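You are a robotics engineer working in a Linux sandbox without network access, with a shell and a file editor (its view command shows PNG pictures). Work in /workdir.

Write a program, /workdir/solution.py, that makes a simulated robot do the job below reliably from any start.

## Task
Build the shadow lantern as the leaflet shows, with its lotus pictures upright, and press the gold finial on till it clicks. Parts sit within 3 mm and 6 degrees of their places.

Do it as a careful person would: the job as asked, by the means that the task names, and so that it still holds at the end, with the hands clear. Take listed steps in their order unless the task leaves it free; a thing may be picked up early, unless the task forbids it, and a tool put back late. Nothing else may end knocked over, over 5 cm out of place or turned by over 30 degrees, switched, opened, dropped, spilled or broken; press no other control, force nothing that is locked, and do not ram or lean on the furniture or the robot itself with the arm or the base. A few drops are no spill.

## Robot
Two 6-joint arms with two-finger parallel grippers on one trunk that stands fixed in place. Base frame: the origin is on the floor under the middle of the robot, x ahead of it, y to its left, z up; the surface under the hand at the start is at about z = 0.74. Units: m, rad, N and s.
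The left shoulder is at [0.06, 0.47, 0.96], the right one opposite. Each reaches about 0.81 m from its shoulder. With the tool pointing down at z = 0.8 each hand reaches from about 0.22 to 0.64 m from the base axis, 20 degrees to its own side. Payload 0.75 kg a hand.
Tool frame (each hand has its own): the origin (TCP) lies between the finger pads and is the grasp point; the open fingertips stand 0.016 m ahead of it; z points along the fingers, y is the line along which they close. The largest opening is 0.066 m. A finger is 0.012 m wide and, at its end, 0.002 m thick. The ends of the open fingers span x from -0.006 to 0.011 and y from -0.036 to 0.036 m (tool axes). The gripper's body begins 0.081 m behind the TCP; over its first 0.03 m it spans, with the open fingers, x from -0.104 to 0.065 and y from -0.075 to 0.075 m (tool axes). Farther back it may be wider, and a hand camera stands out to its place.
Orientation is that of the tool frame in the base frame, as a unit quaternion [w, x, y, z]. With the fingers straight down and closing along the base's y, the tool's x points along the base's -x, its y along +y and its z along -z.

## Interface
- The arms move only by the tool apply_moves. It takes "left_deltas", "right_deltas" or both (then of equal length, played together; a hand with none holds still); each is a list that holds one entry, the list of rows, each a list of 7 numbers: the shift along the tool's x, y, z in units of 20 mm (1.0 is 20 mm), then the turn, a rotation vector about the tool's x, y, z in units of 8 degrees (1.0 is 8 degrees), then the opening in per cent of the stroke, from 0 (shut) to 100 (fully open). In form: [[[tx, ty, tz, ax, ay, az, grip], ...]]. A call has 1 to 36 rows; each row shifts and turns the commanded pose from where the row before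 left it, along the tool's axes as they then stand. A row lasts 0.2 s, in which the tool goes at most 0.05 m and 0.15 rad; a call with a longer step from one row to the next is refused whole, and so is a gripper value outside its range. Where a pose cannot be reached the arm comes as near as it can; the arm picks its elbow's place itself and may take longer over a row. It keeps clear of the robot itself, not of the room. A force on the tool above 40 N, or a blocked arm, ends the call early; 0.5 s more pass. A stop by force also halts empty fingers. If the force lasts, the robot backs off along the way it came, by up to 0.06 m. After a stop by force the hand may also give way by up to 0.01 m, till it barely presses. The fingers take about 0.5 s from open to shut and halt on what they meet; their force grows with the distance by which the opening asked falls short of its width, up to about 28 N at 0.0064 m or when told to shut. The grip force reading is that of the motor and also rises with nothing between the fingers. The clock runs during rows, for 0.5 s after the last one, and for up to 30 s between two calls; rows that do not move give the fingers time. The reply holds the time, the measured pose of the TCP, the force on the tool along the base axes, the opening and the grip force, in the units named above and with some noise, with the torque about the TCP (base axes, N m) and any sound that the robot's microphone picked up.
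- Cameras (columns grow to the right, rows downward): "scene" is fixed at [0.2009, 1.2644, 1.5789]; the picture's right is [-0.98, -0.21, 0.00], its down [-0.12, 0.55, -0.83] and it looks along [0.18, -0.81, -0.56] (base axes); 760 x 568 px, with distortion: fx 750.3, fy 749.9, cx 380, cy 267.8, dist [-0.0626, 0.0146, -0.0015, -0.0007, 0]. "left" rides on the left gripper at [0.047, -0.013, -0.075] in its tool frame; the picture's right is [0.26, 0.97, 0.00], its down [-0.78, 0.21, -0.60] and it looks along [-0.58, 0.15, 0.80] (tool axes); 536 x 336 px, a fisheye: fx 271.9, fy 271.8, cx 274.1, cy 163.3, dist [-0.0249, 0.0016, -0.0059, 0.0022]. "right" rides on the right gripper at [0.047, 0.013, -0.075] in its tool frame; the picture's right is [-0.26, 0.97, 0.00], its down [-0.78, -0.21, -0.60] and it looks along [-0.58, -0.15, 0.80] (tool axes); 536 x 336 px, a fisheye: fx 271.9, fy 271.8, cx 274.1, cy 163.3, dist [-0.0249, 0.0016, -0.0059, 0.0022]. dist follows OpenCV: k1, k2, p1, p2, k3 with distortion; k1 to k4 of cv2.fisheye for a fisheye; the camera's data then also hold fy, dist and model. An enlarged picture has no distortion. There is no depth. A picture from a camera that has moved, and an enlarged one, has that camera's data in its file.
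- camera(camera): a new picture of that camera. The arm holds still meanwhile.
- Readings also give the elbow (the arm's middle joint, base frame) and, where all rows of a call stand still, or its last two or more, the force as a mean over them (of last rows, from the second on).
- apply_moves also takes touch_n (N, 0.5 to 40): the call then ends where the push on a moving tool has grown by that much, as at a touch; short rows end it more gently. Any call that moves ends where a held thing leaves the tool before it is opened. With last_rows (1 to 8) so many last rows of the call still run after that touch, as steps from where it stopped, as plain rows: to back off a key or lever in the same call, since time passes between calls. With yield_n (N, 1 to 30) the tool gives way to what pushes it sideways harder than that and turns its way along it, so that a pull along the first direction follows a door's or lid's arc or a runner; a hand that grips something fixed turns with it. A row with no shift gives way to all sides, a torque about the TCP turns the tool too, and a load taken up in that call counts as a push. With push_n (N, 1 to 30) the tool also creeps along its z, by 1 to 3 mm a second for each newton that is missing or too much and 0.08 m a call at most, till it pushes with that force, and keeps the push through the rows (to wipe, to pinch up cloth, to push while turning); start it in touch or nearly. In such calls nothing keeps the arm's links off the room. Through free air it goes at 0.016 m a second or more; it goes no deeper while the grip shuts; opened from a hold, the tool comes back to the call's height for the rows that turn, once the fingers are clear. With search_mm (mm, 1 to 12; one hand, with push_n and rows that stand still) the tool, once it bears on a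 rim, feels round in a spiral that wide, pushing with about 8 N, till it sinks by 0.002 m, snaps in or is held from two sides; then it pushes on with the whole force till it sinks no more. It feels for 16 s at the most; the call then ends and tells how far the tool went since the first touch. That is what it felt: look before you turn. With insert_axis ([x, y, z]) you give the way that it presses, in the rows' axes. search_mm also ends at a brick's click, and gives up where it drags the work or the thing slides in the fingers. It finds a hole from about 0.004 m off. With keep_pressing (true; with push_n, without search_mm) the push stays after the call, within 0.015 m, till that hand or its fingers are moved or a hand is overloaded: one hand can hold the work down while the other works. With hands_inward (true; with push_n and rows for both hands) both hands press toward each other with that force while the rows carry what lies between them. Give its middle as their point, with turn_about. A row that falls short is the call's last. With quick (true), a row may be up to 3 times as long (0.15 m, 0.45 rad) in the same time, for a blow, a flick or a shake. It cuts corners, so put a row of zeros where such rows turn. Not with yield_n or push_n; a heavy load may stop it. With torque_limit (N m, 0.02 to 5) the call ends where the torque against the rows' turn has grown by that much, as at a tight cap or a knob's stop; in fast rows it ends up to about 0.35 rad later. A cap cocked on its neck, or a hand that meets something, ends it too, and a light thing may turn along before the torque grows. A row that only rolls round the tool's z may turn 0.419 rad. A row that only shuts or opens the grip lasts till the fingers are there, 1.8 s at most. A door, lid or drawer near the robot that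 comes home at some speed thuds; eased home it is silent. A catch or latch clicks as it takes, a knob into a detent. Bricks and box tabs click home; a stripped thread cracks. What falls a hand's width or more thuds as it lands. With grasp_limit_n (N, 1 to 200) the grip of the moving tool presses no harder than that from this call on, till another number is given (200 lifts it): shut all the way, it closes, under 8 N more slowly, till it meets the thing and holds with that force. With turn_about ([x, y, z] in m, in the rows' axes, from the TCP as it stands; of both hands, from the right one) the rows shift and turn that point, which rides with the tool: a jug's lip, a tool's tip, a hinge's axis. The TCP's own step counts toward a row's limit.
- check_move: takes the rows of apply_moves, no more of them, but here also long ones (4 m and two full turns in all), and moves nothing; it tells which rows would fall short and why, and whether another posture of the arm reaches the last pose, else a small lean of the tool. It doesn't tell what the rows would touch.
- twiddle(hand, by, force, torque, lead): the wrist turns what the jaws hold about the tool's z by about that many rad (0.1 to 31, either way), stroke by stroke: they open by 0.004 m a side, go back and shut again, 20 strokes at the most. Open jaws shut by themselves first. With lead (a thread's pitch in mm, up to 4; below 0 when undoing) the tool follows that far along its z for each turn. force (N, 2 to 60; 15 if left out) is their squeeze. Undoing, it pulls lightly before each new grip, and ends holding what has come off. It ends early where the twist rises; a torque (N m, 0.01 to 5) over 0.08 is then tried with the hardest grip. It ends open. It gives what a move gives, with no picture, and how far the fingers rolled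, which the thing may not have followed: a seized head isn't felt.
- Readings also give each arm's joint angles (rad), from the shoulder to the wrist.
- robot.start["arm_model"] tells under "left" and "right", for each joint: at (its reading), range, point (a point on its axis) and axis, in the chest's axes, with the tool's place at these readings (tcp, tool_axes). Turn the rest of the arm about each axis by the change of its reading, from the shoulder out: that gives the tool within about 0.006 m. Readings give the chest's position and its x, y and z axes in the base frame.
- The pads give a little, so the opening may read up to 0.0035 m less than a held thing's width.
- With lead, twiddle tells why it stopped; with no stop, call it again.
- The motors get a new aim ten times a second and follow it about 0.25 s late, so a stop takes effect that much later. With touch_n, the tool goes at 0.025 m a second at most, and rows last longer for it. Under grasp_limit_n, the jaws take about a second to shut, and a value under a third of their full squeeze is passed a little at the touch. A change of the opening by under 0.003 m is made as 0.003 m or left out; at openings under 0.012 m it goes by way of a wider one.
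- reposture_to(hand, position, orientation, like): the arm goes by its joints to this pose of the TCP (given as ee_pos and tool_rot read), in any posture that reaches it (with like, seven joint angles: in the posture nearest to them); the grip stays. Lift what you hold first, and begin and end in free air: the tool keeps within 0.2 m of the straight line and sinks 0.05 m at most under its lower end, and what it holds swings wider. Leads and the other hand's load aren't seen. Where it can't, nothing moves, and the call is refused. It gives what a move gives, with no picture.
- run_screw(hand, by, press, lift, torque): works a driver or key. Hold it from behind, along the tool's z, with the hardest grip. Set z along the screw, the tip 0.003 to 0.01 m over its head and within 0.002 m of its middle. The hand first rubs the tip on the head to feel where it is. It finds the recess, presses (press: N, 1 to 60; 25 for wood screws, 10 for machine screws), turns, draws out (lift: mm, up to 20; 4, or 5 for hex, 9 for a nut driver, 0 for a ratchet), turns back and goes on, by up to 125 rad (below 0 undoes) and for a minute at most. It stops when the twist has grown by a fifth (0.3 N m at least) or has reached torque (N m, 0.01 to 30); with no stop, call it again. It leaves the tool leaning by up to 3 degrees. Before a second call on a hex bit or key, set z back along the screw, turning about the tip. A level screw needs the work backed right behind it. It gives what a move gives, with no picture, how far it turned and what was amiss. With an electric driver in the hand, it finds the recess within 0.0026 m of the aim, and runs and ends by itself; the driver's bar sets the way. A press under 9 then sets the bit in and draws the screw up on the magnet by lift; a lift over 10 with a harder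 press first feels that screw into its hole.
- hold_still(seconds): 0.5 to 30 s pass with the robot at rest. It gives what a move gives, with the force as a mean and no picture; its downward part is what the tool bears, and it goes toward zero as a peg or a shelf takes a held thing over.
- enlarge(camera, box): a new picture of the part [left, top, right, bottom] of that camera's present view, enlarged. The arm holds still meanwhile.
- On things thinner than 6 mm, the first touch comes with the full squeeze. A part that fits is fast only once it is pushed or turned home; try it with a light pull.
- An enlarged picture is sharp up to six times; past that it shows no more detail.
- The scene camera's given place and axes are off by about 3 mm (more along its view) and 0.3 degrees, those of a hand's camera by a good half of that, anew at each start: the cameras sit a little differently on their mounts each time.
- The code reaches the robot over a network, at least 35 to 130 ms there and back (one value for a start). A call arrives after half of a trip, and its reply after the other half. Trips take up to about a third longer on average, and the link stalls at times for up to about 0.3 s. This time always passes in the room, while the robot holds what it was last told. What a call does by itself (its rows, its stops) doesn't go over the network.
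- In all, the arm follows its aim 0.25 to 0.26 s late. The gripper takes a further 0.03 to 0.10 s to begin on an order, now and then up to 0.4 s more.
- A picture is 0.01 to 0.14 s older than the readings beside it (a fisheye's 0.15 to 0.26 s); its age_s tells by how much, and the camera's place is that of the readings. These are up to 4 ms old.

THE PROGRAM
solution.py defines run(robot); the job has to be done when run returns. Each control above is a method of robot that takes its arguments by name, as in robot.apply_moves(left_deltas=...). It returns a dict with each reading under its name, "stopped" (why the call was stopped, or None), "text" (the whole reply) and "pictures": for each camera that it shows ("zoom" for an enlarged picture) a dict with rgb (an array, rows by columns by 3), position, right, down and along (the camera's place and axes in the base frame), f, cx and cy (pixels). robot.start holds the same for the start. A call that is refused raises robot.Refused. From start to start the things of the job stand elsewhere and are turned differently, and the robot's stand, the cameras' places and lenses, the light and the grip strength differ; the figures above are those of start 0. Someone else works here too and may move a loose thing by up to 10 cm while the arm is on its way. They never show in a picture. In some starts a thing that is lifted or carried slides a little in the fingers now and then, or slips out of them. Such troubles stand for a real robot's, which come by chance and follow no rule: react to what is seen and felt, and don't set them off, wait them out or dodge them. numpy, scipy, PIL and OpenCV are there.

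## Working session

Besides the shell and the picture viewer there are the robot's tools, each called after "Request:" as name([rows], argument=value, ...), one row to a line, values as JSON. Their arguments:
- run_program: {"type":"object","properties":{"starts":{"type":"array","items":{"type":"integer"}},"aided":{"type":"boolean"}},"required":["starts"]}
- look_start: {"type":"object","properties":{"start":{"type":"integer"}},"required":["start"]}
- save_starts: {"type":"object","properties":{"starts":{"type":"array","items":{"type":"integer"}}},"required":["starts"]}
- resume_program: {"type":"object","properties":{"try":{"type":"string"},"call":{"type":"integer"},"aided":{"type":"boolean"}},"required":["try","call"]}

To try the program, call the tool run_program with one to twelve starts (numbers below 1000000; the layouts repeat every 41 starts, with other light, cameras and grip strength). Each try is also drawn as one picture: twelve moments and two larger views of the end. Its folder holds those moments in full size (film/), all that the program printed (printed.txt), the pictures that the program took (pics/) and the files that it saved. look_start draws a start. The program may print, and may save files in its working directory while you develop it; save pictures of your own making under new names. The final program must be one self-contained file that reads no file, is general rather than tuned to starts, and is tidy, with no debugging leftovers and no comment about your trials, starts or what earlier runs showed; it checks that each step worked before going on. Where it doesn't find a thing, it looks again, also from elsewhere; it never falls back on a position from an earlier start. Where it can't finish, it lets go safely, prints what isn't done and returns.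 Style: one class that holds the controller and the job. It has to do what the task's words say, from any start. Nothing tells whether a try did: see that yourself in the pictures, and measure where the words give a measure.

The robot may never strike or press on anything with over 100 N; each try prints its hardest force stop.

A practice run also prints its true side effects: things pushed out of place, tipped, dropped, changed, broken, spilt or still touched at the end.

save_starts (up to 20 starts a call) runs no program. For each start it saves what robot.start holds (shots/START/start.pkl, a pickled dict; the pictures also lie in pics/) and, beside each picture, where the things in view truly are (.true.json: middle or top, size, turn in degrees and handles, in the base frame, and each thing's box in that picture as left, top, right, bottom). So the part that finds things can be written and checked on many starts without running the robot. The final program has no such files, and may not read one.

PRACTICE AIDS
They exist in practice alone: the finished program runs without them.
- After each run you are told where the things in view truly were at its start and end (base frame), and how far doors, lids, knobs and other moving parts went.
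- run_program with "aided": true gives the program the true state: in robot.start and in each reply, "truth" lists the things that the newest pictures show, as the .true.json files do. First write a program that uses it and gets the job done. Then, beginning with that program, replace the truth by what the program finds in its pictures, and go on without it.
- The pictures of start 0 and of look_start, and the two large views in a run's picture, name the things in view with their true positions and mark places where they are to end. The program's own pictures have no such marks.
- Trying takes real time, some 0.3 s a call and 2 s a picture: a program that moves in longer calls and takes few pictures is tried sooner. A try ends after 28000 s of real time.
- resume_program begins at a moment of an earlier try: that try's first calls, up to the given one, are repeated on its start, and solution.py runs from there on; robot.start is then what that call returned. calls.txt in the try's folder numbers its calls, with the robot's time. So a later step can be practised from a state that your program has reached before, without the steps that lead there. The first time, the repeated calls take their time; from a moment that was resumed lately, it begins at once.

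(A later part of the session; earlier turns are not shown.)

```bash
cd /workdir; cat src/b_vision.py src/c_kinds.py
```

```text
# Vision: models are sought by their outlines and then fitted to the edges in the pictures.

def colour_maps(image):
    """How much each pixel looks like each of the colours; gold turns greenish where it mirrors something blue."""
    hue, saturation, value = np.moveaxis(cv2.cvtColor(image, cv2.COLOR_RGB2HSV), -1, 0)
    hue = (hue + 90) % 360 - 90
    lit = ramp(value, 0.06, 0.14)
    warm = ramp(hue, 16, 26) * ramp(hue, 80, 65) * lit
    greenish = ramp(hue, 55, 70) * ramp(hue, 170, 150) * ramp(saturation, 0.15, 0.3) * lit
    return [ramp(hue, -45, -30) * ramp(hue, 24, 14) * ramp(saturation, 0.18, 0.3) * lit,
            warm * ramp(saturation, 0.12, 0.22),
            ramp(saturation - 0.08 * warm, 0.28, 0.15) * ramp(value, 0.2, 0.35),
            np.maximum(warm * ramp(saturation, 0.38, 0.58), greenish),
            ramp(value, 0.4, 0.25) * ramp(saturation * value, 0.12, 0.07)]


def make_view(name, picture, pose, blockers, hands):
    image = cv2.GaussianBlur(np.ascontiguousarray(picture["rgb"]), (0, 0), 0.7)
    colours = [np.uint8(255 * shares) for shares in colour_maps(np.float32(image) / 255)]
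    return Record(name=name, pose=pose, parent=None, image=image, colours=colours, blockers=blockers, hands=hands,
                  focal=picture["f"], centre=np.array([picture["cx"], picture["cy"]]))


def project(view, points):
    """Pixels and depths of points."""
    local = (points - view.pose[:3, 3]) @ view.pose[:3, :3]
    depth = np.maximum(local[..., 2], MM)
    return view.focal * local[..., :2] / depth[..., None] + view.centre, depth


def in_picture(view, pixels):
    return np.all((pixels > 4) & (pixels < np.array(view.image.shape[1::-1]) - 5), axis=-1)


def read(image, pixels):
    """The values of an image at some pixels, from 0 to 1."""
    return np.float32(cv2.remap(image, np.float32(pixels), None, cv2.INTER_LINEAR, None, cv2.BORDER_REPLICATE)) / 255


def edge_points(view, thing, scene, count=200):
    """Points on the edges of a thing that the view should show, with their outward normals in the picture."""
    shape, pose = thing.shape, world(thing, view)
    itself, others = body(thing.name, shape, pose), [other for other in scene if other is not thing]
    eye = apply(inverse(pose), view.pose[:3, 3])[0]
    rays = eye - shape.edges[:, 0]
    facing = np.einsum("nkj,nj->nk", shape.edges[:, 2:4], rays / length(rays)[:, None])
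    contour = ((facing[:, 0] > 0) != (facing[:, 1] > 0)) & ~shape.rims
    sharp = (shape.edges[:, 2] * shape.edges[:, 3]).sum(1) < 0.6
    drawn = np.flatnonzero(contour | ((facing.min(1) > 0.1) & (sharp | shape.rims)))
    ends = project(view, apply(pose, shape.edges[drawn, :2]))[0]
    spans = np.append(0, np.cumsum(np.minimum(length(ends[:, 0] - ends[:, 1]), 1500)))
    step = np.clip(spans[-1] / count, 2.5, 2000 / count)
    places = np.interp(np.arange(step / 2, spans[-1], step), spans, np.arange(len(spans)))
    index = drawn[places.astype(int)]
    start, end, _, _, outward = np.moveaxis(shape.edges[index], 1, 0)
    local = start + (end - start) * (places % 1)[:, None]
    across = np.cross(local - eye, end - start)
    across *= (np.where((across * outward).sum(1) < 0, -1, 1) / (length(across) + 1e-12))[:, None]
    points = apply(pose, local)
    pixels, depths = project(view, points)
    normals = (across @ pose[:3, :3].T @ view.pose[:3, :3])[:, :2]
    seen = in_picture(view, pixels) & (depths > 0.02)
    expected = (seen & contour[index]).sum()
    seen[seen] = ~hidden(view.pose[:3, 3], points[seen], [itself, *others, *view.blockers])
    beyond = apply(pose, eye + 2 * (local + across * MM - eye))[seen]
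    telling = (contour[index[seen]] & ~hidden(view.pose[:3, 3], beyond, [itself])) | shape.rims[index[seen]]
    return Record(view=view, thing=thing, local=local[seen], points=points[seen], pixels=pixels[seen],
                  scale=view.focal / depths[seen], normals=(normals / (length(normals)[:, None] + 1e-12))[seen],
                  colours=shape.colours[index[seen]], rims=shape.rims[index[seen]], telling=telling,
                  expected=expected)


def match(edges, reach):
    """Finds for each edge point the best edge in the picture within reach (in metres) along its normal."""
    view, normals = edges.view, edges.normals
    edges.reach = int(np.clip(reach * np.median(edges.scale), 3, 40))
    steps = np.arange(-edges.reach - 3, edges.reach + 4.0)
    lines = edges.pixels[:, None] + normals[:, None] * steps[:, None]
    sideways = normals[:, None, ::-1] * [1.5, -1.5]
    profiles = sum(read(view.image, lines + k * sideways) for k in (-1, 0, 1)) / 3
    contrast = length(profiles[:, 4:-2] - profiles[:, 2:-4])
    inside = read(view.image, lines - normals[:, None] * 1.8 * MM * edges.scale[:, None, None])
    gold = edges.colours == GOLD
    own_colour = np.choose(edges.colours[:, None], colour_maps(profiles))[:, 1:-5]
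    own_colour = np.maximum(own_colour, colour_maps(inside)[GOLD][:, 1:-5] * (gold & ~edges.rims)[:, None])
    quality = ramp(contrast / (0.15 + profiles[:, 3:-3].max(2)), 0, 0.15) * (0.1 + 0.9 * own_colour)
    brightness, paleness = profiles.sum(2), profiles.min(2) / (profiles.max(2) + 0.01)
    quality[edges.rims & ~gold] *= (brightness[:, 5:-1] < brightness[:, 1:-5])[edges.rims & ~gold]
    quality[edges.rims & gold] *= ramp(paleness[:, 5:-1] - paleness[:, 1:-5], 0.04, 0.12)[edges.rims & gold]
    peaks = (contrast[:, 1:-1] >= contrast[:, :-2]) & (contrast[:, 1:-1] > contrast[:, 2:])
    scores = quality[:, 1:-1] * peaks * np.exp(-(steps[4:-4] / edges.reach) ** 2)
    rows, best = np.arange(len(scores)), scores.argmax(1) + 1
    before, peak, after = (contrast[rows, best + k] for k in (-1, 0, 1))
    fine = np.clip(0.5 * (before - after) / np.minimum(before - 2 * peak + after, -1e-6), -0.5, 0.5)
    edges.offsets = steps[best + 3] + fine
    edges.weights = quality[rows, best] * (scores.max(1) > 0) * (quality[rows, best] > 0.2)
    return edges


def matches(views, things, scene, reach):
    found = [edge_points(view, thing, scene) for view in views for thing in things]
    return [match(edges, reach) for edges in found if len(edges.points) > 2]


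def fit(views, things, free, scene, reaches=(6 * MM, 3 * MM, 1.5 * MM, 0.8 * MM)):
    """Moves the free nodes, given with the spread of their six coordinates, till the things match the views."""
    nodes = [node for node, _ in free]
    starts = np.array([node.pose for node in nodes])
    prior = np.concatenate([spread for _, spread in free]) ** -2.0
    for reach in reaches:
        found = matches(views, things, scene, reach)
        for round_ in range(5):
            normal = np.diag(prior)
            pull = prior * difference(starts, np.array([node.pose for node in nodes])).ravel()
            for edges in found:
                view, points = edges.view, apply(world(edges.thing, edges.view), edges.local)
                pixels, depths = project(view, points)
                misses = ((edges.pixels - pixels) * edges.normals).sum(1) + edges.offsets
                outward = (edges.normals * (pixels - view.centre)).sum(1)
                slopes = np.column_stack([view.focal * edges.normals, -outward]) / depths[:, None]
                slopes = slopes @ view.pose[:3, :3].T
                jacobian = np.zeros((len(points), len(prior)))
                for k, node in enumerate(nodes):
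                    sign = int(rides_on(edges.thing, node)) - int(view is node)
                    if sign:
                        axes = np.eye(3) if node.parent is None else world(node.parent)[:3, :3]
                        levers = np.cross(points - world(node)[:3, 3], slopes)
                        jacobian[:, 6 * k:6 * k + 6] = sign * np.hstack([slopes @ axes, levers @ axes])
                noise = max(0.6, 0.15 * MM * edges.scale.mean(), edges.reach / 3 * 0.7 ** round_)
                weights = 0.3 * edges.weights / (noise + misses ** 2 / noise) ** 2
                normal = normal + jacobian.T @ (jacobian * weights[:, None])
                pull = pull + jacobian.T @ (weights * misses)
            for node, change in zip(nodes, np.linalg.solve(normal, pull).reshape(-1, 6)):
                node.pose = nudged(node.pose, change)


def agreement(views, things, scene):
    """The share of the things' outlines and rims that the views bear out; no view outweighs the others."""
    counts = np.zeros((len(views), 3))
    for count, view in zip(counts, views):
        for edges in matches([view], things, scene, MM):
            close = np.abs(edges.offsets) < np.maximum(1, 0.4 * MM * edges.scale)
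            count += (ramp(edges.weights, 0.2, 0.5) * close)[edges.telling].sum(), edges.telling.sum(), edges.expected
    hits, total, expected = 60 / np.maximum(counts[:, 1], 60) @ counts
    return hits / max(total, 0.3 * expected, 20)


def seek(views, things, scene, poses, shifts, margin):
    """Tries the first thing at all poses and shifts; returns the poses, each at its best shift, best first."""
    moves = shifts if things[0].parent is None else shifts @ world(things[0].parent)[:3, :3].T
    results = []
    for pose in poses:
        things[0].pose = pose
        contrast, total = np.zeros(len(shifts)), 10
        for view, thing in product(views, things):
            edges = edge_points(view, thing, scene, 80)
            for colour in set(edges.colours[edges.telling]):
                use = edges.telling & (edges.colours == colour)
                pixels = project(view, edges.points[use, None] + moves)[0]
                step = (edges.normals * np.maximum(margin * edges.scale, 2)[:, None])[use, None]
                change = read(view.colours[colour], pixels - step) - read(view.colours[colour], pixels + step)
                contrast += (change * in_picture(view, pixels)).sum(0)
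                total += use.sum()
        results.append((contrast.max() / total, shift(*shifts[contrast.argmax()]) @ pose))
    return [pose for _, pose in sorted(results, key=lambda result: -result[0])]


def patches(views, colour, height, size, scene, count):
    """The places above the table where the views agree on a patch of this colour and size that is not yet known."""
    cell = 0.004
    places = np.stack(np.meshgrid(np.arange(0.17, 0.9, cell), np.arange(-0.58, 0.7, cell), TABLE + height), -1)[:, :, 0]
    votes, voters = np.zeros((2, *places.shape[:2]), np.float32)
    for view in views:
        unknown = np.full(view.image.shape[:2], 255, np.uint8)
        for thing in [*scene, *view.blockers]:
            for item in thing.shape.solids:
                pixels, depths = project(view, apply(world(thing), item.corners))
                if depths.min() > 0.01:
                    cv2.fillConvexPoly(unknown, cv2.convexHull(pixels.round().astype(np.int32)), 0)
        pixels = project(view, places)[0]
        valid = read(cv2.erode(unknown, np.ones((5, 5))), pixels) * in_picture(view, pixels)
        votes += valid * read(view.colours[colour], pixels)
        voters += valid
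    cells = round(size / cell) | 1
    shares = votes / (voters + 0.5)
    scores = cv2.blur(shares, (cells, cells)) - 0.7 * cv2.blur(shares, (3 * cells, 3 * cells))
    found = []
    while len(found) < count and scores.max() > 0.12:
        found.append(places[np.unravel_index(scores.argmax(), scores.shape)])
        scores[length(places - found[-1]) < max(size, 0.03)] = 0
    return found


# Helpers for looking.

LOOSE_THINGS = [body("loose things", model(solid(block(2000, 3000, 600, LAYER / MM, 500), spacing=3000)))]
UNSURVEYED = [body("unsurveyed table", model(solid(block(900, 2000, 600, 925, 620), spacing=3000))),
              body("unsurveyed back", model(solid(block(500, 2000, 600, 1020, 830), spacing=3000)))]


def spread(level, height, tilt, yaw):
    """How far a pose may be off: along x and y and along z in millimetres, in tilt and in yaw in degrees."""
    return np.array([level * MM, level * MM, height * MM, tilt * DEGREE, tilt * DEGREE, yaw * DEGREE])


def yawed(pose, first, last, step):
    """A pose turned about the vertical through its origin by a range of angles in degrees."""
    return [nudged(pose, [0, 0, 0, 0, 0, angle * DEGREE]) for angle in np.arange(first, last + step / 2, step)]


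def leaning(pose):
    """A pose, and others that lean a little to each side."""
    return [nudged(pose, [0, 0, 0, x * DEGREE, y * DEGREE, 0]) for x, y in ((0, 0), (2, 0), (-2, 0), (0, 2), (0, -2))]


def around(centre, radius):
    """Points that mark out a level square."""
    return centre + radius * np.array([[0, 0, 0], [1, 0, 0], [-1, 0, 0], [0, 1, 0], [0, -1, 0]])


def middle(thing):
    return apply(world(thing), thing.shape.centre)[0]


def outline(thing, margin=0.0):
    """The corners of a box round a thing."""
    ends = zip(thing.shape.low - margin, thing.shape.high + margin)
    return apply(world(thing), np.array(list(product(*ends))))


def make_arm(name, start):
    picture = start["pictures"][name]
    camera = shift(*picture["position"])
    camera[:3, :3] = Rotation.from_matrix(np.column_stack([picture[k] for k in ("right", "down", "along")])).as_matrix()
    mount = inverse(read_pose(start, name)) @ camera
    given = Record(footing=shift(0.06, 0.47 if name == "left" else -0.47, 0.96), mount=mount)
    return Record(name=name, given=given, footing=given.footing, mount=mount, offsets=np.zeros(6), parent=None,
                  shoulder=given.footing[:3, 3], lens=picture, load=None, grip=100, rising=np.ones(6, int),
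                  lag=np.zeros((2, 6)), reserved=[], stopped=False)


def corrected(arm, errors):
    """An arm's geometry with the errors of its joints' zeros, its camera's mount and its footing."""
    return Record(offsets=errors[:6], mount=nudged(arm.given.mount, errors[6:12]),
                  footing=nudged(arm.given.footing, errors[12:]))


def read_pose(reply, name):
    pose = shift(*reply[name + "_ee_pos"])
    pose[:3, :3] = Rotation.from_quat(np.roll(reply[name + "_tool_rot"], -1)).as_matrix()
    return pose


def lens_pixels(arm, cameras, points):
    """Where points lie in the hand camera's own fisheye picture."""
    local = apply(inverse(cameras), points)
    radii = length(local[..., :2])[..., None] + 1e-9
    angles = local[..., :2] / radii * np.arctan2(radii, local[..., 2:])
    return arm.lens["f"] * angles + [arm.lens["cx"], arm.lens["cy"]]


def cut_off(arm, cameras, points):
    """Which points lie outside the hand camera's picture or behind its own fingers."""
    pixels, width = lens_pixels(arm, cameras, points), round(arm.width / MM)
    local = apply(arm.mount @ inverse(cameras), points).reshape(-1, 3)
    behind = hidden(arm.mount[:3, 3], local, [body("fingers", fingers(width, width))]).reshape(len(cameras), -1)
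    return behind | (np.abs(pixels - [arm.lens["cx"], arm.lens["cy"]]).max(-1) > 0.95 * arm.lens["cy"])


def in_band(arm, cameras, points):
    """Which points lie in the band of the hand camera's view that the fingers leave free."""
    across, down = np.moveaxis(lens_pixels(arm, cameras, points), -1, 0)
    return (np.abs(across - arm.lens["cx"]) < 0.66 * arm.lens["f"]) & (down > 0) & (down < arm.lens["cy"])


def directions(eyes, points):
    rays = eyes[..., None, :] - points
    return rays / length(rays)[..., None]


def novelty(arm, centre, earlier, cameras, postures):
    """A merit for cameras that look at a point from other sides and postures than earlier ones."""
    if not earlier:
        return 0
    before = (forward(arm, np.array(earlier)) @ arm.mount)[:, :3, 3]
    sides = length(directions(cameras[:, :3, 3], centre) - directions(before, centre)[:, 0])
    return (2 * sides + 0.6 * np.minimum(length(postures[:, None] - np.array(earlier)), 2.5)).min(1)


def showing(views, thing, scene, count=5):
    """The views that show a thing best."""
    points = apply(world(thing), (thing.shape.corners[::3] + thing.shape.centre) / 2)
    ratings = []
    for view in views:
        pixels, depths = project(view, points)
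        seen = in_picture(view, pixels)
        seen[seen] = ~hidden(view.pose[:3, 3], points[seen], [x for x in scene if x is not thing] + view.blockers)
        ratings.append(seen.mean() * view.focal / length(points.mean(0) - view.pose[:3, 3]))
    return [views[k] for k in np.argsort(ratings)[::-1][:count] if ratings[k] > 0]


def resting(shape, rotation, x, y, floor):
    """The pose in which a shape, so turned, has its middle over a point and just touches the floor."""
    pose = shift(*(np.array([x, y, 0]) - apply(rotation, shape.centre)[0])) @ rotation
    corners = apply(pose, shape.corners)
    return shift(z=(floor(corners) - corners[:, Z]).max()) @ pose


def stances(tilts, period=360, step=30):
    """Rotations by which a part may lie: tilts of its axis and turns about the vertical, in degrees."""
    return [turn(Z, yaw * DEGREE) @ turn(X, tilt * DEGREE)
            for tilt in tilts for yaw in (range(0, period, step) if tilt % 180 or period < 360 else [0])]


# The kinds of parts and the ways to hold them.

def turns(count):
    return turn(Z, np.arange(count) * 2 * np.pi / count)


def grasps(depth, *holds, swivels=(0,)):
    """Poses of the tool in a part's frame. A hold gives x and z of the point between the pads, which lies depth
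    ahead of the TCP, and the first and last tilt of the tool; all in millimetres and degrees."""
    return np.array([turn(Z, swivel * DEGREE) @ shift(x * MM, 0, z * MM) @ turn(Y, np.pi + tilt * DEGREE)
                     @ turn(Z, flip) @ shift(-3 * MM, 0, -depth * MM)
                     for x, z, first, last in holds for tilt in range(first, last + 1, 15)
                     for swivel in swivels for flip in (0, np.pi)])


def makeshifts(holds):
    """Some holds on a round part together with others that lie between them or are shallower."""
    return np.vstack([turn(Z, swivel * DEGREE) @ holds @ turn(Y, tilt * DEGREE) @ shift(z=-depth * MM)
                      for swivel, tilt, depth in product((0, 7.5), (0, 7.5), (0, 2.5))])


def opening(kind, slack):
    """The width, in whole millimetres, that leaves some slack on either side of a part."""
    return min(round(kind.thickness + 2 * slack), round(STROKE / MM))


def clear_of(tools, height):
    """How far the tool has to rise from each pose for its fingers to be above a height."""
    return height - apply(tools, fingers(0, 0).corners)[..., Z].min(-1)


def above(tool, height):
    """The pose at a height above the tool's, on a way that stays in the plane between its fingers."""
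    across = tool[:3, Y]
    return shift(*height * (np.eye(3)[Z] - across[Z] * across) / (1 - across[Z] ** 2)) @ tool


def headroom(tools, shape, pose, mouth=0.0):
    """How far above each pose of the tool it is free to travel, both with and without the part at its pose."""
    heights = apply(pose, shape.corners)[:, Z]
    return np.maximum(clear_of(tools, max(heights.max(), LAYER)), max(LAYER - heights.min(), mouth)) + 0.022


def make_seat(name, parent, x, y, z, yaw, mouth):
    """The place of a part on its parent; mouth is how far above it the two first meet."""
    return Record(name=name, kind=KINDS[name], shape=KINDS[name].shape, parent=parent, mouth=mouth * MM, part=None,
                  ready=True, pose=shift(x * MM, y * MM, z * MM) @ turn(Z, yaw * DEGREE))


# A cue is the colour, height and size of a patch that gives a part away. Turns are those that leave it looking the
# same, drops the heights above its seat at which it may be let go, and squeeze the hardest grip that it bears.
KINDS = {
    "tea light": Record(shape=LIGHT, cues=[(WHITE, 0.025, 0.022)], stances=stances((0, 70, 90)), turns=turns(24),
                        grasps=grasps(10, (0, 25, 0, 135)), thickness=30, squeeze=200, drops=(3, 7, 11), slender=False),
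    "drum": Record(shape=DRUM, cues=[(GOLD, 0.06, 0.045), (WHITE, 0.04, 0.045)], stances=stances((0, 10, 17, 90)), turns=turns(24),
                   grasps=grasps(4, (0, 42, 0, 75)), thickness=58, squeeze=6, drops=(0,), slender=False),
    "post": Record(shape=POST, cues=[(RED, 0.015, 0.014)], stances=stances([90], step=8), turns=turns(4),
                   grasps=grasps(3, (0, 128, 0, 75), (0, 108, 30, 90), (0, 70, 60, 90)),
                   thickness=16, squeeze=200, drops=(0,), slender=True),
    "panel": Record(shape=PANEL, cues=[(GOLD, 0.008, 0.08)], stances=stances([90], step=8), turns=turns(2),
                    grasps=grasps(4, *[(x, 114, 0, 60) for x in (-25, 0, 25)], (44, 112, 30, 90), (47, 70, 60, 90)),
                    thickness=4, squeeze=200, drops=(0, 12, 24), slender=True),
    "roof": Record(shape=ROOF, cues=[(RED, 0.025, 0.12)], stances=stances([0], 90, 6), turns=turns(4),
                   grasps=grasps(9, (0, 39, 0, 45), swivels=range(0, 90, 15)),
                   thickness=23, squeeze=200, drops=(0,), slender=False),
    "finial": Record(shape=FINIAL, cues=[(GOLD, 0.015, 0.016)], stances=stances((0, 90, 110)), turns=turns(24),
                     grasps=grasps(10, (0, 19.5, 0, 135)), thickness=22, squeeze=200, drops=(0,), slender=False),
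}
MEETINGS = (shift(*np.array(list(product((0.3, 0.38, 0.46), np.arange(-0.2, 0.3, 0.1), (0.86, 0.94)))).T)[:, None]
            @ turns(24)).reshape(-1, 4, 4)
```

```bash
cd /workdir; cat src/e_survey.py src/f_plan.py
```

```text
    # Calibration and survey.

    def sight_base(self, view, doubt):
        """The pose of the base in a view whose own pose is in doubt by so many metres, or None."""
        trial, results = body("trial", BASE), []
        if self.base in self.things:
            guesses = [yawed(self.base.pose, -12, 12, 6) if doubt > 0.02 else [self.base.pose]]
        else:
            spots = patches([view], RED, 0.027, 0.13, [], 3)
            guesses = [yawed(shift(x, y, TABLE), first, first + 84, 6) for x, y, _ in spots for first in (-45, -135)]
        known, self.things = self.things, []
        for poses in guesses:
            score = self.locate([view], [trial], poses, doubt, spread(30, 30, 5, 5), 3)
            results.append((score, inverse(view.pose) @ trial.pose))
        self.things = known
        score, seen = max(results, key=lambda result: result[0], default=(0, None))
        return seen if score > 0.55 else None

    def adjust(self, sightings):
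        """Finds the arms' errors and the pose of the base that best explain all sightings of the base; tells whether
        they do."""
        start = self.base.pose
        own_priors = [np.full(6, 0.04), spread(2, 2, 0.2, 0.2), spread(2, 2, 0.3, 0.01)]
        priors = np.concatenate([spread(200, 0.01, 0.001, 30), *own_priors, *own_priors])

        def misses(values):
            result = [values / priors]
            for arm, errors in zip(self.arms, values[6:].reshape(2, -1)):
                true = corrected(arm, errors)
                for joints, seen in sightings[arm.name]:
                    base = forward(true, joints + true.offsets) @ true.mount @ seen
                    result.append(difference(base, nudged(start, values[:6])) / spread(0.4, 0.4, 0.12, 0.12))
            return np.concatenate(result)

        rough = least_squares(misses, 0 * priors, x_scale=priors).x
        values = least_squares(misses, rough, x_scale=priors, loss="soft_l1", f_scale=2).x
        self.base.pose = nudged(start, values[:6])
        for arm, errors in zip(self.arms, values[6:].reshape(2, -1)):
            arm.wish = arm.wish + errors[:6] - arm.offsets
            vars(arm).update(vars(corrected(arm, errors)))
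        self.note(self.reply)
        return np.abs(misses(values)).max() < 8

    def gather_sightings(self, arm, sightings, count):
        """Looks at the base from new postures till the arm has so many sightings; tells whether they all agree."""
        own, earlier, misses = sightings[arm.name], [], 0
        while len(own) < count:
            found = self.base in self.things
            doubt = 0.06 if len(own) < 2 else 0.03 if len(own) < 4 else 0.012
            centre = self.base.pose[:3, 3] + [0, 0, 0.02] if found else np.array([0.45, 0.07, TABLE])
            points = around(centre, 0.1 + doubt if found else 0.25)
            distance, slopes = (0.27, (0, 55)) if own else (0.36, (0, 35))
            self.vantage(arm, points, distance, slopes, partial(novelty, arm, centre, earlier))
            earlier.append(arm.joints)
            view = self.snap(arm, points)
            seen = self.sight_base(view, doubt)
            misses = misses + 1 if seen is None else 0
            if misses == 4:
                return False
            if seen is not None:
                if not found:
                    guess = view.pose @ seen
                    self.base.pose = shift(*guess[:2, 3], TABLE) @ turn(Z, np.arctan2(guess[Y, X], guess[X, X]))
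                    self.things.append(self.base)
                own.append((arm.joints - arm.offsets, seen))
                if not self.adjust(sightings):
                    return False
        return True

    def calibrate(self):
        """Learns from the base where the tools and cameras truly are. The first arm looks once more at the end, so
        that it shows if the base was moved in between."""
        left, right = self.arms
        for _ in range(4):
            self.things, sightings = [], {arm.name: [] for arm in self.arms}
            self.adjust(sightings)
            for arm, count in (left, 8), (right, 9), (left, 9):
                self.park(self.other(arm))
                if not self.gather_sightings(arm, sightings, count):
                    break
            else:
                return
        raise LookupError("the lantern base was not found")

    def overview(self):
        """Pictures of the whole table, each part of it from several sides."""
        views = []
        for arm in self.arms:
            self.park(self.other(arm))
            side = np.sign(arm.shoulder[Y])
            cells = np.array(list(product(np.arange(0.2, 0.7, 0.04), 0.06 + side * np.arange(0, 0.57, 0.04), [TABLE])))
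            earlier = []

            def gain(cameras):
                rays = directions(cameras[:, :3, 3], cells)
                worth = in_band(arm, cameras, cells) * ramp(rays[..., Z], 0.55, 0.8)
                for seen, old_rays in earlier:
                    worth *= 1 - seen * (1 - 0.4 * ramp(length(rays - old_rays), 0, 0.5))
                return worth

            for x, y in (0.33, 0.4), (0.55, 0.4), (0.55, 0.18), (0.33, 0.18), (0.44, 0.3):
                centre = np.array([[x, 0.06 + side * y, TABLE]])
                if self.vantage(arm, centre, 0.36, (0, 40), lambda cameras, _: 25 * gain(cameras).mean(1)):
                    camera = arm.pose @ arm.mount
                    earlier.append((in_band(arm, camera, cells), directions(camera[:3, 3], cells)))
                    views += self.panorama(arm)
        return views

    def floor(self, points):
        """The height of the table, board or base under each of the points."""
        level = points * [1, 1, 0] + [0, 0, TABLE + 0.005]
        heights = np.full(len(points), TABLE)
        for thing in self.things:
            if thing.shape is BOARD or thing.shape is BASE:
                top = TABLE + (0.01 if thing.shape is BOARD else 0.027)
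                heights[outside(thing.shape, apply(inverse(thing.pose), level)) < 0] = top
        return heights

    def spots(self, views, cue, count):
        return patches(views, *cue, [thing for thing in self.things if thing.shape is not BOARD], count)

    def find(self, part, views):
        """Examines the spots where the views suggest a loose part; takes it into the scene if it is there."""
        spots = [(rank, x, y, cue[2]) for cue in part.kind.cues
                 for rank, (x, y, _) in enumerate(self.spots(views, cue, 3))]
        for _, x, y, size in sorted(spots, key=lambda spot: spot[0]):
            poses = [resting(part.shape, stance, x, y, self.floor) for stance in part.kind.stances]
            if self.examine(part, poses, 0.012 + size / 5):
                self.things.append(part)
                return True
        return False

    def find_board(self, views, kind, rack_shape, slots):
        """Looks for the board whose rack holds the parts of a kind."""
        board = body(kind + " board", BOARD)
        parts = [part for part in self.parts if part.kind is KINDS[kind]]
        group = [board, body(kind + " rack", rack_shape, parent=board), *parts]
        for part, slot in zip(parts, slots):
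            part.pose, part.parent = shift(*np.array([*slot, 10]) * MM), board
        results = []
        for x, y, _ in self.spots(views, (WOOD, 0.01, 0.24), 3):
            board.pose = shift(x, y, TABLE) @ turn(Z, -np.pi / 2)
            if self.floor(board.pose[None, :3, 3])[0] == TABLE:
                near = showing(views, board, self.things, 8)
                score = self.locate(near, group, yawed(board.pose, -20, 20, 4), 0.07, spread(10, 2, 0.2, 3), 1)
                results.append((score, board.pose))
        score, board.pose = max(results, key=lambda result: result[0], default=(0, None))
        if score > 0.45:
            board.found = board.pose
            self.things += group

    def find_leaflet(self, views):
        leaflet = body("leaflet", LEAFLET, shift(0.7, self.base.pose[Y, 3], TABLE) @ turn(Z, -np.pi / 2))
        near = showing(views, leaflet, self.things, 8)
        self.locate(near, [leaflet], yawed(leaflet.pose, -24, 24, 6), 0.16, spread(20, 2, 0.3, 5))
        score = self.locate(near, [leaflet], [leaflet.pose], 0.03, spread(10, 2, 0.5, 3))
        if score > 0.3:
            self.things.append(leaflet)

    def relocate(self, thing):
        """Finds the base or a board anew, with what stands in it, in case it has been moved."""
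        arm = min(self.arms, key=lambda arm: (arm.load is not None, length(arm.shoulder - middle(thing))))
        group = [thing] + [other for other in self.things if other.parent is thing]
        before, frame = thing.pose, around(middle(thing), thing.shape.radius + 0.1)
        self.park(self.other(arm))
        for _ in range(2):
            views = self.look_round(arm, around(middle(thing), 0.1), frame, 0.36, (0, 50), 2, group)
            self.locate(views, group, [before, *yawed(before, -30, 30, 5)], 0.11, spread(20, 0.01, 0.001, 5))
            if self.locate(views, group, [thing.pose], 0.02, spread(5, 0.01, 0.001, 3)) > 0.45:
                return
            thing.pose = before

    def take_stock(self):
        """Finds the leaflet, the boards and all parts, looking at the table from new sides while some are missing."""
        views = []
        for _ in range(4):
            views = self.overview() + views[:20]
            known = [thing.name for thing in self.things]
            if "leaflet" not in known:
                self.find_leaflet(views)
            for kind, rack, slots in ("post", POST_RACK, POST_SLOTS), ("panel", PANEL_RACK, PANEL_SLOTS):
                if kind + " board" not in known:
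                    self.find_board(views, kind, rack, slots)
            if sum(thing.shape is BOARD or thing.shape is LEAFLET for thing in self.things) == 3:
                self.keep_out = LOOSE_THINGS
                missing = [part for part in self.parts if part not in self.things]
                if all([self.find(part, views) for part in sorted(missing, key=lambda part: -part.shape.radius)]):
                    return
        raise LookupError("not everything was found on the table")

    # Planning. Costs are infinite where a thing cannot be done.

    def hold_costs(self, arm, part, pose, tools, mouth=0.0, extra=()):
        """The cost of holding a part that is at a pose with the tool at each of some poses, reached from above."""
        flat = tools.reshape(-1, 4, 4)
        lifts = np.outer([0, 0.1, 0.4, 1], headroom(flat, part.shape, pose, mouth))
        postures = solve(arm, shift(z=lifts) @ flat)
        costs = strain(postures).max(0) + np.ptp(postures[..., 3], axis=0) ** 2 + 0.4 * (1 + flat[:, Z, Z])
        costs += 5 * np.abs(flat[:, Z, Y])
        costs[costs > 8] = np.inf
        usable = np.isfinite(costs)
        _, fore, tool = links(arm, postures[:, usable].reshape(-1, 6))
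        hand, obstacles = gripper(part.kind.thickness, opening(part.kind, 3)), [*self.obstacles(part), *extra]
        gaps = np.minimum(clearance(hand, tool, obstacles, 0.012), clearance(FOREARM, fore, obstacles) - 0.015)
        gaps = gaps.reshape(4, -1).min(0)
        costs[usable] += np.where(gaps > MM, 3 * ramp(gaps, 0.012, 0) ** 3, np.inf)
        return costs.reshape(tools.shape[:-2])

    def widest(self, part, tool):
        """The opening that leaves the most slack round a part without coming too near to anything else."""
        widths = [opening(part.kind, slack) for slack in (8, 7, 6, 5, 4, 3)]
        gaps = [clearance(fingers(width, width), tool[None], self.obstacles(part), 3 * MM)[0] for width in widths]
        return widths[np.argmax(np.round(gaps, 4))]

    def seating(self, arm, part, holds, seat):
        """For each hold, the least cost of putting the part on a seat, and the pose of the tool as it lets go."""
        drops = shift(z=np.array(part.kind.drops) * MM)
        tools = ((drops @ world(seat))[:, None] @ part.kind.turns).reshape(-1, 1, 4, 4) @ holds
        costs = self.hold_costs(arm, part, world(seat), tools, seat.mouth)
        costs += 0.4 * np.arange(len(drops)).repeat(len(part.kind.turns))[:, None]
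        return costs.min(0), tools[costs.argmin(0), range(len(holds))]

    def via_hand(self, giver, part, holds, costs, seat):
        """The best way to pass a part to the other hand in the air."""
        taker, kind = self.other(giver), part.kind
        ends = np.tile(self.seating(taker, part, kind.grasps, seat)[0], len(kind.turns))
        takes = (kind.turns[:, None] @ kind.grasps).reshape(-1, 4, 4)[np.isfinite(ends)]
        backs = shift(z=np.array([0, -0.025, -0.05]))
        approaches = takes @ backs[:, None]
        taking = strain(solve(taker, MEETINGS[:, None, None] @ approaches)).max(1) + ends[np.isfinite(ends)]
        obstacles = LOOSE_THINGS + self.obstacles(part)
        taking[clearance(part.shape, MEETINGS, obstacles) < 0.025] = np.inf
        hand, ways = gripper(kind.thickness, opening(kind, 8)), []
        for k in [k for k in np.argsort(costs)[:25] if np.isfinite(costs[k]) and len(takes)]:
            gaps = clearance(hand, approaches.reshape(-1, 4, 4), [body("giver", hand, holds[k])]).reshape(3, -1).min(0)
            giving = strain(solve(giver, MEETINGS[:, None] @ holds[k] @ backs)).max(1)
            totals = costs[k] + giving[:, None] + taking + np.where(gaps > 0.01, -30 * gaps, np.inf)
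            ways += [(totals[m].min(), k, m, totals[m].argmin()) for m in np.argsort(totals.min(1))[:10]]
        for cost, k, m, t in [way for way in sorted(ways)[:60] if np.isfinite(way[0])]:
            _, fore, tool = links(giver, solve(giver, MEETINGS[[m]] @ holds[k]))
            _, other_fore, other_tool = links(taker, solve(taker, MEETINGS[[m]] @ takes[t]))
            gaps = [clearance(hand, tool, obstacles + [body("taker", FOREARM, other_fore[0])]),
                    clearance(hand, other_tool, obstacles + [body("giver", FOREARM, fore[0])]),
                    clearance(FOREARM, np.vstack([fore, other_fore]), obstacles)]
            if np.hstack(gaps).min() > 0.025:
                return Record(cost=cost + 2, arm=giver, hold=k, seat=None, tool=tool[0], take=takes[t])
        return Record(cost=np.inf)

    def free_spots(self, part):
        """Poses in which a part can stand or lie on a flat, free piece of the table or of a board."""
        rotations = stances((0, 90)) if part.shape.radius < 0.03 else stances([0])
        poses = np.array([resting(part.shape, rotation, x, y, self.floor)
                          for x, y in product(np.arange(0.26, 0.56, 0.04), np.arange(-0.3, 0.42, 0.04))
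                          if np.ptp(self.floor(around([x, y, 0], part.shape.radius))) == 0
                          for rotation in rotations])
        others = [thing for thing in self.things if thing is not part and thing.shape is not BOARD]
        return poses[clearance(part.shape, poses, others, 0.04) > 0.035]

    def via_table(self, giver, part, holds, costs, seat):
        """The best way to put a part down on the table and take it anew."""
        kind, spots = part.kind, self.free_spots(part)
        later = [] if seat.ready else [body("lantern", LANTERN, self.base.pose)]

        def rough(arm, grasps, costs):
            usable = np.isfinite(costs)
            tools = spots[:, None, None] @ (kind.turns[::2, None] @ grasps[usable])
            slopes = np.where(tools[..., Z, Z] < -0.6, 1 + tools[..., Z, Z], np.inf)
            return (strain(solve(arm, tools)) + slopes + costs[usable]).min((1, 2), initial=np.inf)

        ends = [self.seating(arm, part, kind.grasps, seat)[0] for arm in self.arms]
        guesses = rough(giver, holds, costs) + np.min([rough(arm, kind.grasps, end) for arm, end in zip(self.arms, ends)], 0)
        guesses += 3 * ramp(clearance(part.shape, spots, later, 0.12), 0.12, 0.05)
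        ways = [Record(cost=np.inf)]
        while len(ways) < 9 and np.isfinite(guesses).any():
            spot = spots[guesses.argmin()]
            guesses[(length((spots - spot)[:, :3, 3]) < 0.06) & (length((spots - spot)[:, :3, Z]) < 0.7)] = np.inf
            stand = Record(name="stand", pose=spot, parent=None, mouth=0.0)
            firsts, tools = self.seating(giver, part, holds, stand)
            second = min((self.hold_costs(arm, part, spot, spot @ kind.turns[:, None] @ kind.grasps, 0, later) + end).min()
                         for arm, end in zip(self.arms, ends))
            k = (costs + firsts).argmin()
            ways.append(Record(cost=costs[k] + firsts[k] + second + 2, arm=giver, hold=k, seat=stand, tool=tools[k]))
        return min(ways, key=lambda way: way.cost)

    def plan(self, part, seat, starts):
        """The best way to a seat from some starts, each an arm with holds on the part and their costs."""
        ways = [Record(cost=np.inf)]
        for arm, holds, costs in starts if seat.ready else ():
            ends, tools = self.seating(arm, part, holds, seat)
            k = (costs + ends).argmin()
            ways.append(Record(cost=costs[k] + ends[k], arm=arm, hold=k, seat=seat, tool=tools[k]))
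        if min(way.cost for way in ways) > 4.5:
            relay = self.via_hand if part.kind.slender else self.via_table
            ways += [relay(arm, part, holds, costs, seat) for arm, holds, costs in starts if np.isfinite(costs).any()]
        best = min(ways, key=lambda way: way.cost)
        if not np.isfinite(best.cost):
            raise RuntimeError(f"there is no way to bring the {part.name} to its place")
        return best

    def way_out(self, part):
        """How far a part has to rise to be clear of all that stands close round it."""
        rises = np.arange(0, 0.15, 0.01)
        gaps = clearance(part.shape, shift(z=rises) @ world(part), self.obstacles(part))
        return rises[gaps < 4 * MM].max(initial=0)

    def pick_options(self, part, extra=()):
        """The holds on a resting part, the poses of the tool for them, and what they cost with each arm."""
        for holds in part.kind.grasps, makeshifts(part.kind.grasps):
            tools = (world(part) @ part.kind.turns)[:, None] @ holds
            costs = np.array([self.hold_costs(arm, part, world(part), tools, self.way_out(part), extra)
                              for arm in self.arms])
            if costs.min() < 2.5 or part.shape.radius > 0.03:
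                break
        return Record(holds=holds, tools=tools, costs=costs)

    def plan_pick(self, part, seat):
        """The arm and the pose of its tool with which to pick up a part."""
        options = self.pick_options(part)
        way = self.plan(part, seat, [(arm, options.holds, costs.min(0)) for arm, costs in zip(self.arms, options.costs)])
        return way.arm, options.tools[options.costs[self.arms.index(way.arm), :, way.hold].argmin(), way.hold]

    def will_be_hemmed_in(self, part):
        """Whether the finished lantern would make it much harder to pick up a part."""
        now, later = (self.pick_options(part, extra).costs.min()
                      for extra in ([], [body("lantern", LANTERN, self.base.pose)]))
        return later > max(now + 0.5, 2)

    def is_screened(self, part, board, stretch):
        """Whether a part is hard to get at, but would be easy if a board were nearer by a stretch that is free."""
        now, before = self.pick_options(part).costs.min(), board.pose
        if now < 2.2 or stretch < 0.015:
            return False
        others = [thing for thing in self.things if not rides_on(thing, board)] + [PLATFORM]
        board.pose = before @ shift(y=-stretch)
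        later = self.pick_options(part).costs.min()
        gaps = clearance(BOARD, np.array([before, board.pose]), others, 0.015)
        board.pose = before
        return later < now - 1 and gaps[1] > gaps[0] - 3 * MM
```

```bash
cd /workdir; cat dev/hooks.py; cat tmp/w.sh tmp/sum.sh tmp/ed.py
```

```text
"""Development logging, wrapped round lantern.py without changing it."""
import functools, pickle, time, traceback, os
import numpy as np, cv2
import lantern as L
from lantern import world
np.set_printoptions(precision=1,suppress=True,linewidth=220)
LOG=open('log.txt' if '/runs/' in os.getcwd() else '/workdir/tmp/log.txt','a',buffering=1); T0=time.time(); DEPTH=[0]; STATE={'calls':0,'views':0,'robot_s':0}
def log(*a): print('%5.0f #%-3d'%(time.time()-T0,STATE['calls'])+' '*DEPTH[0],*a,file=LOG)
def brief(x):
    if isinstance(x,L.Record): return getattr(x,'name','rec')
    if isinstance(x,np.ndarray):
        if x.shape==(4,4): return 'T%s'%np.round(x[:3,3]*1e3,1)
        return str(np.round(x,2).tolist()) if x.size<=6 else 'a%s'%(x.shape,)
    if isinstance(x,(list,tuple)): return '['+','.join(map(brief,x))+']' if len(x)<5 else 'list%d'%len(x)
    if isinstance(x,dict): return 'dict'
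    if isinstance(x,float): return '%.3g'%x
    return str(x)[:40]
def wrap(name,after=None,enter=False):
    f=getattr(L.LanternBuilder,name,None)
    if f is None: return
    @functools.wraps(f)
    def g(self,*a,**k):
        t=time.process_time()
        if enter: log('>',name,*map(brief,a))
        DEPTH[0]+=1
        try: r=f(self,*a,**k)
        except Exception as e:
            DEPTH[0]-=1; log('!',name,type(e).__name__,e); raise
        DEPTH[0]-=1
        extra=after(self,r,*a,**k) if after else ''
        if extra is not None: log(name,*([] if enter else map(brief,a[:2])),'->',brief(r),extra,'cpu %.1f'%(time.process_time()-t) if time.process_time()-t>.5 else '')
        return r
    setattr(L.LanternBuilder,name,g)
SEEN={}
def watch(truth):
    for t in truth:
        if t['name']=='lantern base' or 'board' in t['name'] or 'leaflet' in t['name']:
            c=np.array(t['centre']); p=SEEN.setdefault(t['name'],(c,t['yaw']))
            if np.abs(c-p[0]).max()>.0035 or abs(t['yaw']-p[1])>2.5: log('MOVED',t['name'],(c-p[0])*1e3,t['yaw']-p[1]); SEEN[t['name']]=(c,t['yaw'])
class Spy:
    def __init__(s,robot): s.robot=robot; s.start=robot.start; s.Refused=robot.Refused; s.truth=robot.start.get('truth')
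    def __getattr__(s,n):
        def f(**k):
            t=time.time(); r=getattr(s.robot,n)(**k); STATE['calls']+=1; STATE['robot_s']+=time.time()-t
            s.clock=r.get('clock',getattr(s,'clock',0))
            if r.get('truth'): s.truth=r['truth']; watch(r['truth'])
            if n=='enlarge': s.picture=r['pictures']['zoom']; s.box=k['box']
            odd=[l for l in r['text'].split('\n') if not l.startswith(('clock','left','right','chest','stops so far'))]
            if n not in('enlarge','camera') and (odd or r['stopped']): log('TEXT',n,r['stopped'],' | '.join(odd)[:600])
            return r
        return f
def light(t): return (t.name,L.world(t),None if t.parent is None else t.parent.name)
def after_snap(self,v,arm,*a):
    i=STATE['views']; STATE['views']+=1; v.name='v%d'%i; p=self.robot.picture
    os.makedirs('v',exist_ok=True); cv2.imwrite('v/%03d.png'%i,p['rgb'][...,::-1])
    pickle.dump(dict(f=p['f'],cx=p['cx'],cy=p['cy'],pose=v.pose,arm=arm.name,call=STATE['calls'],truth=self.robot.truth,things=[light(t) for t in self.things],
        arms={a.name:dict(joints=a.joints,width=a.width,offsets=a.offsets,mount=a.mount,footing=a.footing) for a in self.arms}),open('v/%03d.pkl'%i,'wb'))
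    return 'f %.0f'%p['f']
def after_follow(self,r,arm,path,*a,**k):
    MOVES.append((arm.name,arm.aim,arm.joints-arm.offsets,arm.rising,arm.offsets,np.array(path)[-6:],arm.load and arm.load.name,np.array(self.reply[arm.name+'_contact_force'])))
    e=L.difference(arm.pose,L.forward(arm,arm.wish))*1e3
    return 'dq %s e %s w %.1f F %s'%((arm.joints-arm.wish)*1e3*(2*arm.rising-1),e[:3],arm.width*1e3,np.array(self.reply[arm.name+'_contact_force']))+' '+''.join('-+'[i] for i in arm.rising)
MOVES=[]
def after_adjust(self,r,s):
    pickle.dump((s,[a.given.mount for a in self.arms],self.base.pose,self.robot.start.get('truth')),open('sight.pkl','wb'))
    return 'base %s yaw %.1f '%(self.base.pose[:3,3]*1e3,np.degrees(np.arctan2(*self.base.pose[[1,0],0])))+' '.join('%s %s %s'%(a.offsets*1e3,L.difference(a.mount,a.given.mount)*1e3,L.difference(a.footing,a.given.footing)*1e3) for a in self.arms)
def after_calibrate(self,r):
    b=[t for t in self.robot.truth or [] if t['name']=='lantern base']
    save(self)
    return 'TRUE %s'%[(t['centre'],t['yaw']) for t in b]
wrap('enlarge',after_snap); wrap('follow',after_follow); wrap('adjust',after_adjust); wrap('calibrate',after_calibrate,True)
wrap('synchronise',lambda s,r,a:'aim-read %s'%((a.aim-a.joints+a.offsets)*1e3))
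wrap('route',lambda s,r,*a,**k:None if r and len(r)==1 else '')
for n in('vantage','locate'): wrap(n)
wrap('overview',lambda s,r:'',True)
def pose_text(T): return '%s ax%s'%(np.round(T[:3,3]*1e3,1),np.round(np.degrees(T[:2,2]),1))
def true_text(self,part):
    c=L.middle(part); ts=[t for t in self.robot.truth or [] if part.name[:-2] in t['name'] and 'board' not in t['name']]
    if not ts: return ''
    t=min(ts,key=lambda t:L.length(t['centre']-c)); return 'mine-true %s tilt %d'%((c-t['centre'])*1e3,t['tilt'])
def seated_text(self,part):
    T=self.robot.truth or []; b=[t for t in T if t['name']=='lantern base']; c=L.middle(part); ts=[t for t in T if part.name[:-2] in t['name'] and 'board' not in t['name']]
    if not b or not ts: return ''
    t=min(ts,key=lambda t:L.length(t['centre']-c)); return 'TRUEREL%s'%((np.array(t['centre'])-[*b[0]['centre'][:2],.74])@L.turn(2,np.radians(b[0]['yaw']))[:3,:3]*1e3)
def overlay(v,things,scene):
    im=v.image[...,::-1].copy()
    for e in L.matches([v],things,scene,L.MM):
        ok=(e.weights>.3)&(np.abs(e.offsets)<np.maximum(1,.4*L.MM*e.scale))
        for p,o,t in zip(e.pixels,ok,e.telling): cv2.circle(im,tuple(np.round(p*8).astype(int).tolist()),8,((0,255,0) if o else (255,0,255)) if t else ((255,255,0) if o else (128,0,128)),-1,cv2.LINE_AA,3)
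    return im
_agree=L.agreement
def agreement(views,things,scene):
    r=_agree(views,things,scene); who=__import__('sys')._getframe(1).f_code.co_name
    if who not in('locate','find_board'): log(' agree',things[0].name,'%.2f'%r,[v.name for v in views])
    if who!='find_board':
        os.makedirs('o',exist_ok=True); key=(views[-1].name,things[0].name,who)
        if r>BEST.get(key,-1):
            BEST[key]=r; cv2.imwrite('o/%s_%s_%s.jpg'%(views[-1].name,things[0].name.replace(' ',''),who),np.hstack([overlay(v,things,scene) for v in views[:4]]))
    return r
BEST={}; L.agreement=agreement
def way_text(s,w,*a): return 'cost %.1f %s %s tool z %s'%(w.cost,w.arm.name,'hand' if w.seat is None else w.seat.name,np.round(w.tool[:3,2],2).tolist())
wrap('plan',way_text)
wrap('examine',lambda s,r,part,*a:pose_text(world(part))+' '+true_text(s,part))
wrap('relocate',lambda s,r,t:pose_text(t.pose)+' yaw %.1f'%np.degrees(np.arctan2(*t.pose[[1,0],0]))); wrap('gather_sightings')
wrap('find_board',lambda s,r,v,k,*a:str([(t.name,pose_text(t.pose)) for t in s.things if t.name==k+' board'])); wrap('find_leaflet',lambda s,r,*a:s.things[-1].name+pose_text(s.things[-1].pose)); wrap('still_there'); wrap('lower'); wrap('will_be_hemmed_in'); wrap('is_screened'); wrap('pick_options',lambda s,r,*a:'%d holds %s'%(len(r.holds),r.costs.min((1,2))) if r.costs.min()>2 or len(r.holds)>100 else None)
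wrap('grip',lambda s,r,arm,part:'w %.1f '%(arm.width*1e3)+pose_text(part.pose))
wrap('release',lambda s,r,arm:'w %.1f '%(arm.width*1e3))
def after_sight(s,r,arm,seat,*a):
    t='inhand '+pose_text(arm.load.pose)
    if seat: t+=' rel '+pose_text(L.inverse(L.world(seat))@L.world(arm.load))+' base '+pose_text(s.base.pose)[:20]+' yaw %.2f'%np.degrees(np.arctan2(*s.base.pose[[1,0],0]))
    return t+' '+true_text(s,arm.load)
wrap('sight_load',after_sight)
wrap('wiggle',lambda s,r,arm:'push %.1f'%arm.push); wrap('settle',lambda s,r,arm,tool,tol,point=np.zeros(3),*a:'miss %s'%((L.apply(arm.pose,point)-L.apply(tool,point))[0]*1e3))
wrap('check_seat',lambda s,r,part,seat:'%s %s'%(seated_text(s,part),true_text(s,part)))
for n in('pick','place','hand_over','press','recover','draw_board','put_aside','search'): wrap(n,lambda *a:None,True)
wrap('take_stock',lambda s,r:save(s) or '',True); wrap('install',lambda s,r,seat:save(s) or '',True)
_print=print
L.print=lambda *a:(log('PRINT',*a),_print(*a))
def run(robot,job=None):
    import glob
    spy=Spy(robot); clock=robot.start['clock']; go=job or L.LanternBuilder.run
    if clock>0:
        f=min(sorted(glob.glob('/workdir/runs/*_start%s/ck/*_*.pkl'%os.getcwd().split('start')[-1]))[::-1],key=lambda f:abs(float(f.split('_')[-1][:-4])-clock)); log('clock',clock); b=restore(f,spy); log('resumed',f); go=job or resumed
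    else: b=L.LanternBuilder(spy)
    try: go(b)
    except Exception: log(traceback.format_exc()); print(traceback.format_exc()[-300:])
    pickle.dump(MOVES,open('moves.pkl','wb'))
    log('END',STATE,'cpu %.0f'%time.process_time(),'rss',__import__('resource').getrusage(0).ru_maxrss//1000)
def resumed(b):
    if any(p not in b.things and p.pose is None for p in b.parts): b.take_stock()
    b.build()
    b.withdraw()

# checkpoints
def shared():
    m={}
    for k,v in vars(L).items():
        if isinstance(v,L.Record): m[k]=v
        elif isinstance(v,list) and v and isinstance(v[0],L.Record): m.update({'%s/%d'%(k,i):x for i,x in enumerate(v)})
        elif k=='KINDS': m.update({'K/'+n:x for n,x in v.items()})
    return m
def save(b,label=''):
    ids={id(v):k for k,v in shared().items()}
    class P(pickle.Pickler):
        def persistent_id(s,o): return ids.get(id(o))
    os.makedirs('ck',exist_ok=True)
    d={k:v for k,v in vars(b).items() if k not in('robot','reply')}; d['reply']={k:v for k,v in b.reply.items() if k!='pictures'}
    P(open('ck/%d_%.1f.pkl'%(STATE['calls'],b.robot.clock),'wb')).dump((d,dict(STATE),b.robot.truth)); log('CHECKPOINT',label)
def restore(f,robot):
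    m=shared()
    class U(pickle.Unpickler):
        def persistent_load(s,k): return m[k]
    d,st,tr=U(open(f,'rb')).load(); b=L.LanternBuilder.__new__(L.LanternBuilder); b.__dict__.update(d); b.robot=robot
    for a in b.arms:
        pass
    STATE.update(st); robot.truth=tr
    return b
#!/bin/sh
# w.sh RUN_startS FROM TO [all] : window of a log
if [ -z "$4" ]; then F="follow|enlarge|vantage|route|adjust"; else F="zzzz"; fi
awk -v a=$2 -v b=$3 '{n=substr($2,2)+0} n>=a && n<=b' /workdir/runs/$1/log.txt | grep -v -E "$F" | cut -c7-200
#!/bin/sh
# sum.sh RUN : short summary of each start's log
for d in /workdir/runs/$1_start*; do echo "== $(basename $d)"; grep -E "PRINT|Error|END|TEXT|MOVED|check_seat" $d/log.txt | grep -v -E "  ! |None stops so far|raise |^Lookup" | awk '/check_seat/{printf "%s%s ",substr($4,1,2),($0~/ True /)?"":"-BAD@"$2; next}{printf "\n%s\n",substr($0,1,150)}' | grep -v '^$'; done
def sub(f,a,b,n=1):
    import glob
    f=glob.glob('/workdir/src/%s_*.py'%f)[0] if len(f)==1 else '/workdir/'+f
    s=open(f).read(); assert s.count(a)==n,(f,a,s.count(a)); open(f,'w').write(s.replace(a,b))
def cut(f,a,b,new):
    import glob
    f=glob.glob('/workdir/src/%s_*.py'%f)[0] if len(f)==1 else '/workdir/'+f
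    s=open(f).read(); assert s.count(a)==1,(f,a,s.count(a)); i=s.index(a); j=len(s) if b is None else s.index(b,i+1); open(f,'w').write(s[:i]+new+s[j:])
def add(f,new):
    import glob
    open(glob.glob('/workdir/src/%s_*.py'%f)[0],'a').write(new)
```

```bash
cd /workdir; grep -h "TEXT" runs/03[1-3]_*/log.txt | sed -E 's/[-0-9.]+/N/g' | cut -c1-260 | sort | uniq -c | sort -rn | head -30
```

```text
     30  N #N    TEXT apply_moves None stops so far: N, the hardest at N N
     21  N #N      TEXT apply_moves None stops so far: N, the hardest at N N
     14  N #N     TEXT apply_moves None heard: snap
     13  N #N     TEXT apply_moves None stops so far: N, the hardest at N N
      1  N #N    TEXT reposture_to None stops so far: N, the hardest at N N
      1  N #N    TEXT apply_moves stopped in row N (right hand): the arm was blocked (arm near the robot's body); the commanded pose is now the measured one stopped in row N (right hand): the arm was blocked (arm near the robot's body); the commanded pose is now the m
      1  N #N    TEXT apply_moves None heard: pop | stops so far: N, the hardest at N N
      1  N #N     TEXT apply_moves stopped in row N (right hand): the force on the tool passed its limit at N N (the readings are from after the stop); the commanded pose is now the measured one stopped in row N (right hand): the force on the tool passed its limit at 
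      1  N #N     TEXT apply_moves stopped in row N (left hand): the force on the tool passed its limit at N N (the readings are from after the stop); the commanded pose is now the measured one stops so far: N, the hardest at N N | stopped in row N (left hand): the fo
```

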